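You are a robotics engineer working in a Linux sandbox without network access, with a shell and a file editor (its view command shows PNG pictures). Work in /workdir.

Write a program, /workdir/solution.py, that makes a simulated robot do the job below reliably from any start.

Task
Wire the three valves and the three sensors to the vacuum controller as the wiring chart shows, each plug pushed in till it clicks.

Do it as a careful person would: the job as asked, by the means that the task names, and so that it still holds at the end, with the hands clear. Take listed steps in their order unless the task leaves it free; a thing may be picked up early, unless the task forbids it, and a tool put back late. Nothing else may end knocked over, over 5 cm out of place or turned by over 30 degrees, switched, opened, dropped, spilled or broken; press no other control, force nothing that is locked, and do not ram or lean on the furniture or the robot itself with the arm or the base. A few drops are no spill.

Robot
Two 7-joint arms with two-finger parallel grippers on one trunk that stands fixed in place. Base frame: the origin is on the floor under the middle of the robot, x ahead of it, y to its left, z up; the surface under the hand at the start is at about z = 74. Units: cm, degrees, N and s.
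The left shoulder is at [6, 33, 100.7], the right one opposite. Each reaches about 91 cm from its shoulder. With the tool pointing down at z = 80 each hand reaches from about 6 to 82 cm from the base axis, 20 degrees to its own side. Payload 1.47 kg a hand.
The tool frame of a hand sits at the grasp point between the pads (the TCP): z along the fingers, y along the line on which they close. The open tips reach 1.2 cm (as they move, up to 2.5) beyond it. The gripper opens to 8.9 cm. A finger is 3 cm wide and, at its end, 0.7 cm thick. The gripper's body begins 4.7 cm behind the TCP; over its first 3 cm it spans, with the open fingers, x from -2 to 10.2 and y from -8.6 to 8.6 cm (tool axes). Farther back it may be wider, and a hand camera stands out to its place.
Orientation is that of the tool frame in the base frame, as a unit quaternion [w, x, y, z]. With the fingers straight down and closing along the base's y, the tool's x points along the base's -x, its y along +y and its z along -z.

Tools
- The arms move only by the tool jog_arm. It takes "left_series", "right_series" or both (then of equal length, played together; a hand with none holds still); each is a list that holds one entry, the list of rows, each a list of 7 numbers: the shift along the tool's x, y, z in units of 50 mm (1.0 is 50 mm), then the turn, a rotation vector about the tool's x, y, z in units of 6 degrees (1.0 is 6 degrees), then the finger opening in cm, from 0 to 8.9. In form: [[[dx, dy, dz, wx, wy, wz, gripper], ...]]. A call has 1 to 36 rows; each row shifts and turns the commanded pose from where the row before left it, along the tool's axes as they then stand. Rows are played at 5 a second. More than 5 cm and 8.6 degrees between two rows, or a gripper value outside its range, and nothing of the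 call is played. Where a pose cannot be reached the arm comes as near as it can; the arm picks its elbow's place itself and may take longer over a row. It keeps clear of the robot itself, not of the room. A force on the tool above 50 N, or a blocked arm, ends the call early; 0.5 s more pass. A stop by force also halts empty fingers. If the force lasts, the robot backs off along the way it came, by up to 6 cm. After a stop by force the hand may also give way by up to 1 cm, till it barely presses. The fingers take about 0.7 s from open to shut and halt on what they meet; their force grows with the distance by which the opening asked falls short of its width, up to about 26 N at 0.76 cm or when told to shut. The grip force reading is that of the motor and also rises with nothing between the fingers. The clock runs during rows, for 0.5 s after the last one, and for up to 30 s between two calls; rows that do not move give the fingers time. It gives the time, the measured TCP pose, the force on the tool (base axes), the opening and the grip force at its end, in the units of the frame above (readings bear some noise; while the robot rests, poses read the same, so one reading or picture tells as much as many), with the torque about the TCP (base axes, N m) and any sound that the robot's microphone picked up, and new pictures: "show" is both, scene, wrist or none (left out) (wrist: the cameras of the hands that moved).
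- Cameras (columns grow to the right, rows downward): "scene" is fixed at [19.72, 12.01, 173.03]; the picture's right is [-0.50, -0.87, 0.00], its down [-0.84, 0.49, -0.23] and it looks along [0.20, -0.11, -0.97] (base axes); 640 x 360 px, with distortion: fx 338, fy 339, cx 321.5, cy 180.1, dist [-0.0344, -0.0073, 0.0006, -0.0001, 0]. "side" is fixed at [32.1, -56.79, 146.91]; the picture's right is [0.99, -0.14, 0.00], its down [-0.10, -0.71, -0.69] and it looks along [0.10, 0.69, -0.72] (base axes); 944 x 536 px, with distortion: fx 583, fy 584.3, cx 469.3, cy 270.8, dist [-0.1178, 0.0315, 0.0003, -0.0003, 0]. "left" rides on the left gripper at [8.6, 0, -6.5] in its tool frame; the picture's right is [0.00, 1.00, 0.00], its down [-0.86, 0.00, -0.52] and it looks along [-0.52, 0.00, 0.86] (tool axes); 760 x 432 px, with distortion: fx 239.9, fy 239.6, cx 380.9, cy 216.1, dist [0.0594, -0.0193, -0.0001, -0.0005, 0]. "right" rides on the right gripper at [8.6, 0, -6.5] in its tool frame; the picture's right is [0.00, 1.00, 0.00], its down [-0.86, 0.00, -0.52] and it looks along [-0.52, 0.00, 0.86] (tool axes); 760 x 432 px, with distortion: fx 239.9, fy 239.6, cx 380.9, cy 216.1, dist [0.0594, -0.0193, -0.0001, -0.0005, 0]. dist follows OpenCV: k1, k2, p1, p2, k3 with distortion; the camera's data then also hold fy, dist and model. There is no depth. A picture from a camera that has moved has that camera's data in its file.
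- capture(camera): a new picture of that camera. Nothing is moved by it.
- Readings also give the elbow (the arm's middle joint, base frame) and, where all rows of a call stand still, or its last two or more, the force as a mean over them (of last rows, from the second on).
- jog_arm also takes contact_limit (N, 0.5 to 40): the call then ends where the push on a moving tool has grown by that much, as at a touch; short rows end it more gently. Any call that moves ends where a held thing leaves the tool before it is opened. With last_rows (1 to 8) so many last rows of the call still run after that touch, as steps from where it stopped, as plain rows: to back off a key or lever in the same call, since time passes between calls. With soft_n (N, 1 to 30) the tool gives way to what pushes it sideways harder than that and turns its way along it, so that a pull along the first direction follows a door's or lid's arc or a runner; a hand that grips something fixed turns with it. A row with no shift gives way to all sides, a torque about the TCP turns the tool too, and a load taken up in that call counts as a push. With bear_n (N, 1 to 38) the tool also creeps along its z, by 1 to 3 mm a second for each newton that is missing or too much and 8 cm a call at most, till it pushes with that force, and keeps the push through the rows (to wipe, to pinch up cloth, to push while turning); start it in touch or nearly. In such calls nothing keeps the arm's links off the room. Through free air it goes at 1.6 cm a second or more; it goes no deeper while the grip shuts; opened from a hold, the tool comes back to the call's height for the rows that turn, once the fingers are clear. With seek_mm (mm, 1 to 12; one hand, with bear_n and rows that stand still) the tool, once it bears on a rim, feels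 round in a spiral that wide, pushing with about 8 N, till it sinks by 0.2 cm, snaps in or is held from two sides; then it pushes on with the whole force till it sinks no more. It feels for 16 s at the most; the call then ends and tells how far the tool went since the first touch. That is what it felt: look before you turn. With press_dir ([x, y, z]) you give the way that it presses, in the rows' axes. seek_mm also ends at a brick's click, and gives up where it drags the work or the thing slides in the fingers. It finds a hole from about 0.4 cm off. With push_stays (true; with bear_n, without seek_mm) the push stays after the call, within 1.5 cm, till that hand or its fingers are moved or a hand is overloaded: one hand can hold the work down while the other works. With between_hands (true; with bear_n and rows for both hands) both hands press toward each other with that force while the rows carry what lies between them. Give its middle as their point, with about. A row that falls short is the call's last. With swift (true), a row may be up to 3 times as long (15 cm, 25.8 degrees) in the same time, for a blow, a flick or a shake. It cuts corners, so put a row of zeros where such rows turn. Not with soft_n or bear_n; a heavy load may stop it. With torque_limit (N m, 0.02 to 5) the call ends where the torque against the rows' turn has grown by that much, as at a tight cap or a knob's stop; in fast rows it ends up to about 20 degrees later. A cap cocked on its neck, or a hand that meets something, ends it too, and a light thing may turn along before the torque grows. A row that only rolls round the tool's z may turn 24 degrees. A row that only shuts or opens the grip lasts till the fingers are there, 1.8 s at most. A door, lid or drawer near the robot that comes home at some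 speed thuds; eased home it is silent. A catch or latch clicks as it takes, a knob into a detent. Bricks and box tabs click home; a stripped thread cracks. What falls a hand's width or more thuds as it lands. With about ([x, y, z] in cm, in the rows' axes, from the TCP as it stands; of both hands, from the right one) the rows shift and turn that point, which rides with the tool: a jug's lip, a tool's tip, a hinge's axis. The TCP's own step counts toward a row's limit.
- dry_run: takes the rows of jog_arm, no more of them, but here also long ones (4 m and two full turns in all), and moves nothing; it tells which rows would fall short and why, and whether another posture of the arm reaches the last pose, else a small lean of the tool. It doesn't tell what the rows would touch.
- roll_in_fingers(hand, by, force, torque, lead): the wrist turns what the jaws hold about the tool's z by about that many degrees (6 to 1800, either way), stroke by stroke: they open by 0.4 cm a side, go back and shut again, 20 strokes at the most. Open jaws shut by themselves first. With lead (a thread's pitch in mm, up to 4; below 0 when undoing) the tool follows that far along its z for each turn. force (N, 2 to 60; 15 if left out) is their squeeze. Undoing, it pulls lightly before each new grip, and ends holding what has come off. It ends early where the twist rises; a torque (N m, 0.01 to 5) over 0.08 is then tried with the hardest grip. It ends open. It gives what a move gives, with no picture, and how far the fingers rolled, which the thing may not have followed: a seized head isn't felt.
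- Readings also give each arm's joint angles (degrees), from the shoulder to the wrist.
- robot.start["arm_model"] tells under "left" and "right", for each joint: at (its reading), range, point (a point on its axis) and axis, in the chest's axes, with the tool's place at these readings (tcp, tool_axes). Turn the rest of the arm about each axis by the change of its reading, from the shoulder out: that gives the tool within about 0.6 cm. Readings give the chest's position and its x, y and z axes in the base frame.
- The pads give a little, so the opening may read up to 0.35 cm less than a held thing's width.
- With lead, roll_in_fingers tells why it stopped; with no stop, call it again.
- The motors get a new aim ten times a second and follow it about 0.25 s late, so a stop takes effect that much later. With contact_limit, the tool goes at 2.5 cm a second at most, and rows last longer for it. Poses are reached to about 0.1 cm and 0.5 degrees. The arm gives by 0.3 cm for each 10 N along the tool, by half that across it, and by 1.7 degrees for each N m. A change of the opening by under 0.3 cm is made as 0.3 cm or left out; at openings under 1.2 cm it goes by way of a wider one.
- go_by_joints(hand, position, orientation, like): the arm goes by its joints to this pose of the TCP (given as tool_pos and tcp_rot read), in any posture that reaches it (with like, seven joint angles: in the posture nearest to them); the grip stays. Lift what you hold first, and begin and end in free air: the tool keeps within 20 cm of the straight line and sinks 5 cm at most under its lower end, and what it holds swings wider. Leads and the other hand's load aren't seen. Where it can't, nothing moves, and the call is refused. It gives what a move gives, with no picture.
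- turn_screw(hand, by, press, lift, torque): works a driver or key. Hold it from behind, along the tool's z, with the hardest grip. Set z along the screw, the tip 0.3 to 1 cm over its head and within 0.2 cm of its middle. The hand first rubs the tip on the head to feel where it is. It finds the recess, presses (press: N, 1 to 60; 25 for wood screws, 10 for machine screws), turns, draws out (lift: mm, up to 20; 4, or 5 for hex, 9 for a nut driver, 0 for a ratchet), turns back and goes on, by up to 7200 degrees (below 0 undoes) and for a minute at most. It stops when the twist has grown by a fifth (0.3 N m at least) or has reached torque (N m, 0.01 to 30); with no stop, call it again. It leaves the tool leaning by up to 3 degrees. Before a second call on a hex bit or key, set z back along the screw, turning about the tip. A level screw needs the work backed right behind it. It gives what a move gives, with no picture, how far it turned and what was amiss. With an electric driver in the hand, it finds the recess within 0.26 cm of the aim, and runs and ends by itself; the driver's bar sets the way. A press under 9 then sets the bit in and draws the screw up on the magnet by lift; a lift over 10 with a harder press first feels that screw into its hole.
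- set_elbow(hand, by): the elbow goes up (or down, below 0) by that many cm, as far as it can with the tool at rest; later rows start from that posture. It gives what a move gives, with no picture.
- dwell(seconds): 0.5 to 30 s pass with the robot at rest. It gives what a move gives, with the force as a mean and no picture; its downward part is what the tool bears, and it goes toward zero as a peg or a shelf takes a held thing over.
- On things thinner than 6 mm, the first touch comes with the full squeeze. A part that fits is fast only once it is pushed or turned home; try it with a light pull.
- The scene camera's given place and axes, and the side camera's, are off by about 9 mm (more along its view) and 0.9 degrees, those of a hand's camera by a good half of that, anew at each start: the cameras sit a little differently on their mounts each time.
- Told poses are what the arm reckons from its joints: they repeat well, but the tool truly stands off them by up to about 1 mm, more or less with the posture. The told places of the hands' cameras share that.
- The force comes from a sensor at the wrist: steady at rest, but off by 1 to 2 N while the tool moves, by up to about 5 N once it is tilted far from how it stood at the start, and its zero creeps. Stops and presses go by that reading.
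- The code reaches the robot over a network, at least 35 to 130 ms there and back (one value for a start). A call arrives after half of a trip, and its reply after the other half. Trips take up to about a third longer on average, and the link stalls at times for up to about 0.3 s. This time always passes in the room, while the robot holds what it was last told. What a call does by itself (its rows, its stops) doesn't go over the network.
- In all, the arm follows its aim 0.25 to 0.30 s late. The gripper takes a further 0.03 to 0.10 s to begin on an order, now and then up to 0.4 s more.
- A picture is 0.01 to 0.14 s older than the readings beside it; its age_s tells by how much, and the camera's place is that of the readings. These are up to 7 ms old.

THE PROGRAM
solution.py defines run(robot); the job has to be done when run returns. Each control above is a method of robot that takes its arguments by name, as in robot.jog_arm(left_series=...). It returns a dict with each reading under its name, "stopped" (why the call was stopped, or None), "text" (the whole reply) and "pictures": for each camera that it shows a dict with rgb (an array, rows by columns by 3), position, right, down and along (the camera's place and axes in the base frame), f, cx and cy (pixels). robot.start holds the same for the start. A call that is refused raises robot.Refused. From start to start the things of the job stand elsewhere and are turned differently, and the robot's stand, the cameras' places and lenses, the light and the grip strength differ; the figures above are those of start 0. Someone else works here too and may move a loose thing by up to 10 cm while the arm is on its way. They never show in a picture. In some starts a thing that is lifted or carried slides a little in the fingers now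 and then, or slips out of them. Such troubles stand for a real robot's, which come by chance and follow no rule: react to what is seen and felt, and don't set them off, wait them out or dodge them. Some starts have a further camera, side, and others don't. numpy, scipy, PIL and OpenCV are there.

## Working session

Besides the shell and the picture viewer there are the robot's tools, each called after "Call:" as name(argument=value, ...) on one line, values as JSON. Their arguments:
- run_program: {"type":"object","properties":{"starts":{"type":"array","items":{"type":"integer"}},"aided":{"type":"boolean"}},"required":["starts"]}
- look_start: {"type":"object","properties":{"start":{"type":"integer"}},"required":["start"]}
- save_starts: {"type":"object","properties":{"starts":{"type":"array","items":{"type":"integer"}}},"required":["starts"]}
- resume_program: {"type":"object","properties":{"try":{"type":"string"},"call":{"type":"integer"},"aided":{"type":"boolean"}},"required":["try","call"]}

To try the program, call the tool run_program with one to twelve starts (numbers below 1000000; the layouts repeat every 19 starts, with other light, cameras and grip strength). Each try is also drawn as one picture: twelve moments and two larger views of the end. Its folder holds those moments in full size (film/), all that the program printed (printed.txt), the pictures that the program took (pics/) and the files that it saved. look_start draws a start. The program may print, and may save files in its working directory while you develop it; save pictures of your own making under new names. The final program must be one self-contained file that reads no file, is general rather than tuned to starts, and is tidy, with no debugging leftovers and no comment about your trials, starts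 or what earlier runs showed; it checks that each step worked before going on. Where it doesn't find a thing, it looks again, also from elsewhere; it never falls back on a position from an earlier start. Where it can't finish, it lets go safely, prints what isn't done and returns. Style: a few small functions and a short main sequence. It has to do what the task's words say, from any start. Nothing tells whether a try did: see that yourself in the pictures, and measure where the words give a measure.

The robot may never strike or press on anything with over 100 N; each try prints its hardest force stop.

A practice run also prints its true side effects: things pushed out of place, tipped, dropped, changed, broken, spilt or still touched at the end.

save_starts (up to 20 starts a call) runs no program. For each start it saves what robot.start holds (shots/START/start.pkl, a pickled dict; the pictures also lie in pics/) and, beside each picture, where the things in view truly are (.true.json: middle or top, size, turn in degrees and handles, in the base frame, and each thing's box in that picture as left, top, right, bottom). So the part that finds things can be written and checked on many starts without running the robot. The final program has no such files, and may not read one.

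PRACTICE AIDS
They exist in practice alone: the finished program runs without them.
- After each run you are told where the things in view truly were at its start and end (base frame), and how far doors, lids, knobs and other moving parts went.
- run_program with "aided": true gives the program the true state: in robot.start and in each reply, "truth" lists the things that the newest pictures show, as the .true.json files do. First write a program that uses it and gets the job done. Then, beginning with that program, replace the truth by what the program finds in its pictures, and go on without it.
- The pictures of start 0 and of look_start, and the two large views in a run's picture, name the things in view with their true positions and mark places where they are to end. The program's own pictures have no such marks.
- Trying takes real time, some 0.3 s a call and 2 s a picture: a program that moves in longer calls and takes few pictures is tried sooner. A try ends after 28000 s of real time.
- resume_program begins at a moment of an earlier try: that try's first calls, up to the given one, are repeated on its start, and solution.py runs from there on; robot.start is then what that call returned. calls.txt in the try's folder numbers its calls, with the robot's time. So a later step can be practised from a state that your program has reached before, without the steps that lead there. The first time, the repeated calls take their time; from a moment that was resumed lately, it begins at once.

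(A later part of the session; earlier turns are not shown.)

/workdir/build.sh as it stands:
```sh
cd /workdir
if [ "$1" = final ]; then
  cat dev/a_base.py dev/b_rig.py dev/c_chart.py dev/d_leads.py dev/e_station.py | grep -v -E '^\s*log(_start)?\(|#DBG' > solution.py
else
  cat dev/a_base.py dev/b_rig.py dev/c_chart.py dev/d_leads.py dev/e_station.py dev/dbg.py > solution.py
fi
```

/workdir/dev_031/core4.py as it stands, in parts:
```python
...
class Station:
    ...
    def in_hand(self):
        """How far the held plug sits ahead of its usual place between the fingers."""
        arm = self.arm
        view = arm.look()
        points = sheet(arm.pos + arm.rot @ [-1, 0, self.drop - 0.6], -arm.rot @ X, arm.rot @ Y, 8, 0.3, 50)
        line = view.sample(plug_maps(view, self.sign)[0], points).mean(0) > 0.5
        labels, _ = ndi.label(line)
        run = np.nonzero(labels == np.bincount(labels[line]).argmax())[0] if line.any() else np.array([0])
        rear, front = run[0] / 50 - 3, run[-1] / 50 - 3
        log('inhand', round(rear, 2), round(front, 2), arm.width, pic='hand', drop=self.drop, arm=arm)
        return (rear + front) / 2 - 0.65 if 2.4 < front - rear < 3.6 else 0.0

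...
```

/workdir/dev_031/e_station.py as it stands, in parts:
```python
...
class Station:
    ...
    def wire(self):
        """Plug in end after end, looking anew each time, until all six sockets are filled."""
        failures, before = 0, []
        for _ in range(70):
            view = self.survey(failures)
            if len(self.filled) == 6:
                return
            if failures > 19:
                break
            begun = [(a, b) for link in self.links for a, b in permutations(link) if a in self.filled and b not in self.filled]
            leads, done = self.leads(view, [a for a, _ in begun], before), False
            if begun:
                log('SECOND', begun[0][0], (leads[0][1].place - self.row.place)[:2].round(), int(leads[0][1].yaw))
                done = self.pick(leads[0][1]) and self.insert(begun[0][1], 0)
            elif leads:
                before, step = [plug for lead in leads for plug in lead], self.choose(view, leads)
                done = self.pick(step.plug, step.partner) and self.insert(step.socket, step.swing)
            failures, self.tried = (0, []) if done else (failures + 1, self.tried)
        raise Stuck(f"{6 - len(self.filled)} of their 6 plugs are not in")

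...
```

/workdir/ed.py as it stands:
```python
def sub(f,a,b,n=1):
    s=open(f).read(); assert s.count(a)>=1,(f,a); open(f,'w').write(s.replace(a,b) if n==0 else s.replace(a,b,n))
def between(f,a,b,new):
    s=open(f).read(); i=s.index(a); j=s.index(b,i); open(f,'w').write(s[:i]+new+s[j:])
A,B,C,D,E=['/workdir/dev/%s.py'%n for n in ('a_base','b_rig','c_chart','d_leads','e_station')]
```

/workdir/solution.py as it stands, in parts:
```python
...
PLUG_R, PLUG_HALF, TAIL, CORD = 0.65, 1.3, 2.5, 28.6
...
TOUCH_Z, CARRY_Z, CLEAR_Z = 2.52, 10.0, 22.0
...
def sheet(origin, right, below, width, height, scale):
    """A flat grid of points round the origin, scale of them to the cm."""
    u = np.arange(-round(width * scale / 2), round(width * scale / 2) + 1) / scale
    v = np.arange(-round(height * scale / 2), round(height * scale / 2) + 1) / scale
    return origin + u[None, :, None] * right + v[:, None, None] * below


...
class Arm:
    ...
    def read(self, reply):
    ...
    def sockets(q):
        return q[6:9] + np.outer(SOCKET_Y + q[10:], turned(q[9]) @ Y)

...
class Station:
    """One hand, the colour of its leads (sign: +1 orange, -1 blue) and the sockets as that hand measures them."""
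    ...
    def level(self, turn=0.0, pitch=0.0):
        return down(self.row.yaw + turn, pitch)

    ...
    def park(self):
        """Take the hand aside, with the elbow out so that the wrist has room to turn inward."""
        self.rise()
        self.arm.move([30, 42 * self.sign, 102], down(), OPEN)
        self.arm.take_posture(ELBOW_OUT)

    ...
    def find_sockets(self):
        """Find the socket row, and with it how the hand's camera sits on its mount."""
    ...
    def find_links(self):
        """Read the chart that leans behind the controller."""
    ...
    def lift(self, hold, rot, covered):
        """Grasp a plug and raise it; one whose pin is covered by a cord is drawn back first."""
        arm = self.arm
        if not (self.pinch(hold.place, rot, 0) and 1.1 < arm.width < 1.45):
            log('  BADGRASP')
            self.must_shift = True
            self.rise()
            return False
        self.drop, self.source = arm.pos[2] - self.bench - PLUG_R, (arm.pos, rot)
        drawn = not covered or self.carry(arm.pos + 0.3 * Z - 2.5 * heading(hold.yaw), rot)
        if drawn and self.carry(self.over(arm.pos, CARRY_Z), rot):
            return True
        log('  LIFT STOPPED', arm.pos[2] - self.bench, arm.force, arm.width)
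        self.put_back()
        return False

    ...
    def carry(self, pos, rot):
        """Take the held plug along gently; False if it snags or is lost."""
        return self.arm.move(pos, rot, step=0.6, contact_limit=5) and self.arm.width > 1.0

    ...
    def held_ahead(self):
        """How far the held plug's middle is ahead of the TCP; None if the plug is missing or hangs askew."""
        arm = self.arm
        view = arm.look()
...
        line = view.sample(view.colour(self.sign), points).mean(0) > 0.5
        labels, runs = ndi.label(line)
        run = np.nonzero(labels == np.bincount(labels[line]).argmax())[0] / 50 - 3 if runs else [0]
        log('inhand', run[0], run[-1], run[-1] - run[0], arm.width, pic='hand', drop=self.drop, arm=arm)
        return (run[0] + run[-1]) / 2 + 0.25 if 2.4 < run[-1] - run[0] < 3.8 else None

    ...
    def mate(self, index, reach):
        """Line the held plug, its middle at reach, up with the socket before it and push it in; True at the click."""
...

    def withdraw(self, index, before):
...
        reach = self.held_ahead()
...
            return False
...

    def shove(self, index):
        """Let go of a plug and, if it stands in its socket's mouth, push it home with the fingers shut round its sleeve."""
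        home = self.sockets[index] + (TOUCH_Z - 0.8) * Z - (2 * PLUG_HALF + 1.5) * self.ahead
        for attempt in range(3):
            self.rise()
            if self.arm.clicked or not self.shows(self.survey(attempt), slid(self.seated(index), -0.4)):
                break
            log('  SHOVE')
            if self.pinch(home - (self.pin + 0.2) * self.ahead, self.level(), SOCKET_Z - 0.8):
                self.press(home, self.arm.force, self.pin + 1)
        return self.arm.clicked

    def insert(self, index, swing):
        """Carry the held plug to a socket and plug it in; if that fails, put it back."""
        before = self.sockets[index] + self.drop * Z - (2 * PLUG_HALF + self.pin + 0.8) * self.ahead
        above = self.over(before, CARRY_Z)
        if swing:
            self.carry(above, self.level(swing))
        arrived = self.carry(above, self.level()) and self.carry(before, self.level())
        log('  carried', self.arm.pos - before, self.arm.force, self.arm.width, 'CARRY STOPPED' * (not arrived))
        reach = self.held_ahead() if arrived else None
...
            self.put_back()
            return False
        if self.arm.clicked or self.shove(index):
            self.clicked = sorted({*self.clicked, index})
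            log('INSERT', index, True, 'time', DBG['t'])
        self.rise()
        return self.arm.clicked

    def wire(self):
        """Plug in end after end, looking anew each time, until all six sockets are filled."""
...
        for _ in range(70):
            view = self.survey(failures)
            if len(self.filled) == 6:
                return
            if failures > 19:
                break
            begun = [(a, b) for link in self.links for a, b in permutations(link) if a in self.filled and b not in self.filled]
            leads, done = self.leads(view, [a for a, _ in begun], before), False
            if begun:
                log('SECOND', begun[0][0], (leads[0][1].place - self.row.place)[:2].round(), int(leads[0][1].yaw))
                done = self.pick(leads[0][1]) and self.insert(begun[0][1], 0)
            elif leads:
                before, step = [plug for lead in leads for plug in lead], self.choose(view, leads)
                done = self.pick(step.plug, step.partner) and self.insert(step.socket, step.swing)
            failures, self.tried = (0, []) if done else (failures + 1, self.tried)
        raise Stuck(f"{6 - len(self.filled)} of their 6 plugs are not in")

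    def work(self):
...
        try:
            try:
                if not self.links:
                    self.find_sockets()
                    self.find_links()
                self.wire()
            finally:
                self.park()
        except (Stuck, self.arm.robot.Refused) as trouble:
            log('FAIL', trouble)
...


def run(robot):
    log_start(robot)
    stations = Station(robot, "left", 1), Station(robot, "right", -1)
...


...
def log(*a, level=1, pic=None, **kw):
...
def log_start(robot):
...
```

```bash
cd /workdir; cat > /tmp/e.py <<'E'
from ed import *
sub(E,'self.drop, self.source = max(arm.pos[2] - self.bench, TOUCH_Z) - PLUG_R, (arm.pos, rot)','self.drop, self.source = arm.pos[2] - self.bench - PLUG_R, (arm.pos, rot)')
sub(E,'''        points = sheet(arm.pos + arm.rot @ [-1, 0, self.drop - 0.6], -arm.rot @ X, arm.rot @ Y, 8, 0.3, 50)
''','''        top = max(self.drop, TOUCH_Z - PLUG_R) - 0.6
        points = sheet(arm.pos + arm.rot @ [-1, 0, top], -arm.rot @ X, arm.rot @ Y, 8, 0.3, 50)
''')
between(E,'    def withdraw(self, index, before):','    def shove(','''    def withdraw(self, index, before):
        """Take the plug back from a socket; False if it is lost or its pin is well in."""
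        reach = self.held_ahead()
        if reach is None or (self.sockets[index] - self.arm.pos) @ self.ahead - reach - PLUG_HALF < 0.7:
            return False
        return self.carry(before, self.level())

''')
sub(E,'''        if reach is None or not 0.3 < reach < 1.9 or not self.mate(index, reach) and self.withdraw(index, before):
''','''        well_held = reach is not None and 0.3 < reach < 1.9
        if not well_held or (not self.mate(index, reach) and self.withdraw(index, before)):
''')
sub(E,'failures, before = 0, []','failures, before, self.tried = 0, [], []')
s=open(E).read(); i=s.index('    def work(self):')
open(E,'w').write(s[:i]+'''    def work(self):
        """Do what is left of this hand's part; the reason if it cannot be finished."""
        try:
            try:
                if not self.links:
                    self.find_sockets()
                    self.find_links()
                self.wire()
            finally:
                self.park()
        except (Stuck, self.arm.robot.Refused) as trouble:
            log('FAIL', trouble)
            return str(trouble)


def run(robot):
    log_start(robot)
    stations = Station(robot, "left", 1), Station(robot, "right", -1)
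    for station in stations:
        station.park()
    for station in stations:
        station.work()
    for station in stations:
        trouble = station.work()
        print(f"The {station.name}s are", f"not wired: {trouble}" if trouble else "wired")
''')
E
PYTHONPATH=. python3 /tmp/e.py; sh build.sh final; wc -l solution.py; awk 'length>120 {print FILENAME":"FNR": "length}' solution.py | wc -l; awk 'length>120 {print FNR": "$0}' solution.py; python3 -m pyflakes solution.py 2>&1 | head; sh build.sh
```

```text
932 solution.py
31
168:             self.read(self.robot.go_by_joints(hand=self.side, position=self.pos.tolist(), orientation=quat, like=joints))
194:             _, score, _, (u, v) = cv2.minMaxLoc(cv2.matchTemplate(view.sample(tint, points), pattern, cv2.TM_CCORR_NORMED))
236:         score, (u, v) = peak(cv2.matchTemplate(view.sample(grey, points), socket_pattern(index, 20), cv2.TM_CCOEFF_NORMED))
294:     types = [cv2.polylines(np.zeros((140, 140), np.uint8), [10 * np.int32(STROKES[c]) + 20], False, 1, 24) for c in characters]
311:             letter = ndi.binary_erosion(square, iterations=2) & (tint[rows, columns] < 0.5 * tint[rows, columns][square].max())
350:     scores = np.array([2 * view.mean(colour, p, BODY) - view.mean(colour, p, RIM) + view.mean(black, p, SLEEVE) / 2 for p in poses])
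377:     paths, yaws, costs, bends = tail.place[None, None], np.array([tail.yaw + 180.0]), np.zeros(1), np.arange(-25.0, 26, 5)
390:     """For each plug i and j: how badly a cord of the right length fits the picture between them, and its points at height z.
408:             total = costs[:, None] + ((paths[:, -1:] - tails) ** 2).sum(-1) / 0.35 ** 2 + (wrapped(last[:, None] - yaws) / 20) ** 2
455:     body = plug.place + np.array([[-1.65, -0.8, 0], [1.6, -0.8, 0], [1.6, 0.8, 0], [-1.65, 0.8, 0]]) @ turned(plug.yaw).T
459:     return cv2.polylines(others, [np.int32(16 * view.project(line)) for line in (stub, plug.cord[:NEAR])], False, 0, width, shift=4)
511:             if arm.pos[2] > self.bench + CLEAR_Z - 1 or arm.move(self.over(arm.pos, CLEAR_Z), rot, step=0.6, contact_limit=5):
547:             fit = calibrate([view.picture for view in views], tips, Pose(self.over(self.row.place, SOCKET_Z), self.row.yaw))
602:         return [lead_of(ends[a], cords[a, b], ends[b]) if b < len(ends) else lead_of(ends[a], cords[a, None]) for a, b in pairs if a < len(ends)]
613:         return Step(plug, lead[1 - k], socket, swing, cost, taken, landing, hanging_cord(*self.sockets[list(link)], self.ahead))
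619:         steps = {(a, b, k): self.first_step(lead, link, k) for a, lead in enumerate(leads) for b, link in enumerate(links) for k in (0, 1)}
625:             total = crowding[keys[0]] + sum(step.cost + sum(4 * nearness(step.landing, cord) for cord in wired) for step in plan)
627:                 total += 4 * nearness(later.landing, step.cord) + 3 * nearness(later.taken, step.cord) + 2 * nearness(step.landing, later.taken)
630:         orders = product(permutations(range(len(leads))), permutations(range(len(links))), product((0, 1), repeat=len(leads)))
660:         """Turn the hand over a place, counted toward the hand's own side; the turn reached, or None if it falls far short."""
687:         crowding = [view.mean(others, hold, FINGERS) + self.intrusion(hold) + 0.003 * (k > 0) for k, hold in enumerate(holds)]
688:         hold, clear = holds[np.argmin(crowding)], min(crowding) < 0.015 + 0.003 * len(self.tried) and not self.must_shift
693:             shifts = self.shifts(view, plug, self.bends(plug, *range(-45, -14, 5), *range(15, 101, 5)) + self.pulls(plug))
696:             if view.mean(others * other_leads(view, partner), hold, FINGERS) + self.intrusion(hold) < 0.01 < min(crowding):
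697:                 hops = [shift for end in (plug, partner) for shift in self.shifts(view, end, self.bends(end, *range(35, 61, 5)), 5)]
719:         offsets = [offset for offset in sheet(np.zeros(3), X, Y, 24, 24, 0.7).reshape(-1, 3) if np.linalg.norm(offset) > 3]
720:         return [Way(0.02 * np.linalg.norm(offset), Pose(plug.place + offset, plug.yaw + spin), plug.place, spin, offset) for offset in offsets]
757:         ways = sorted((way._replace(cost=way.cost + goal_cost(way.goal)) for way in ways), key=lambda way: way.cost)[:60]
771:         """Pinch a plug or its cord, with the hand whichever way round leaves the wrist room, and move it over the bench."""
864:         """Let go of a plug and, if it stands in its socket's mouth, push it home with the fingers shut round its sleeve."""
900:             begun = [(a, b) for link in self.links for a, b in permutations(link) if a in self.filled and b not in self.filled]
python3.13: No module named pyflakes
```

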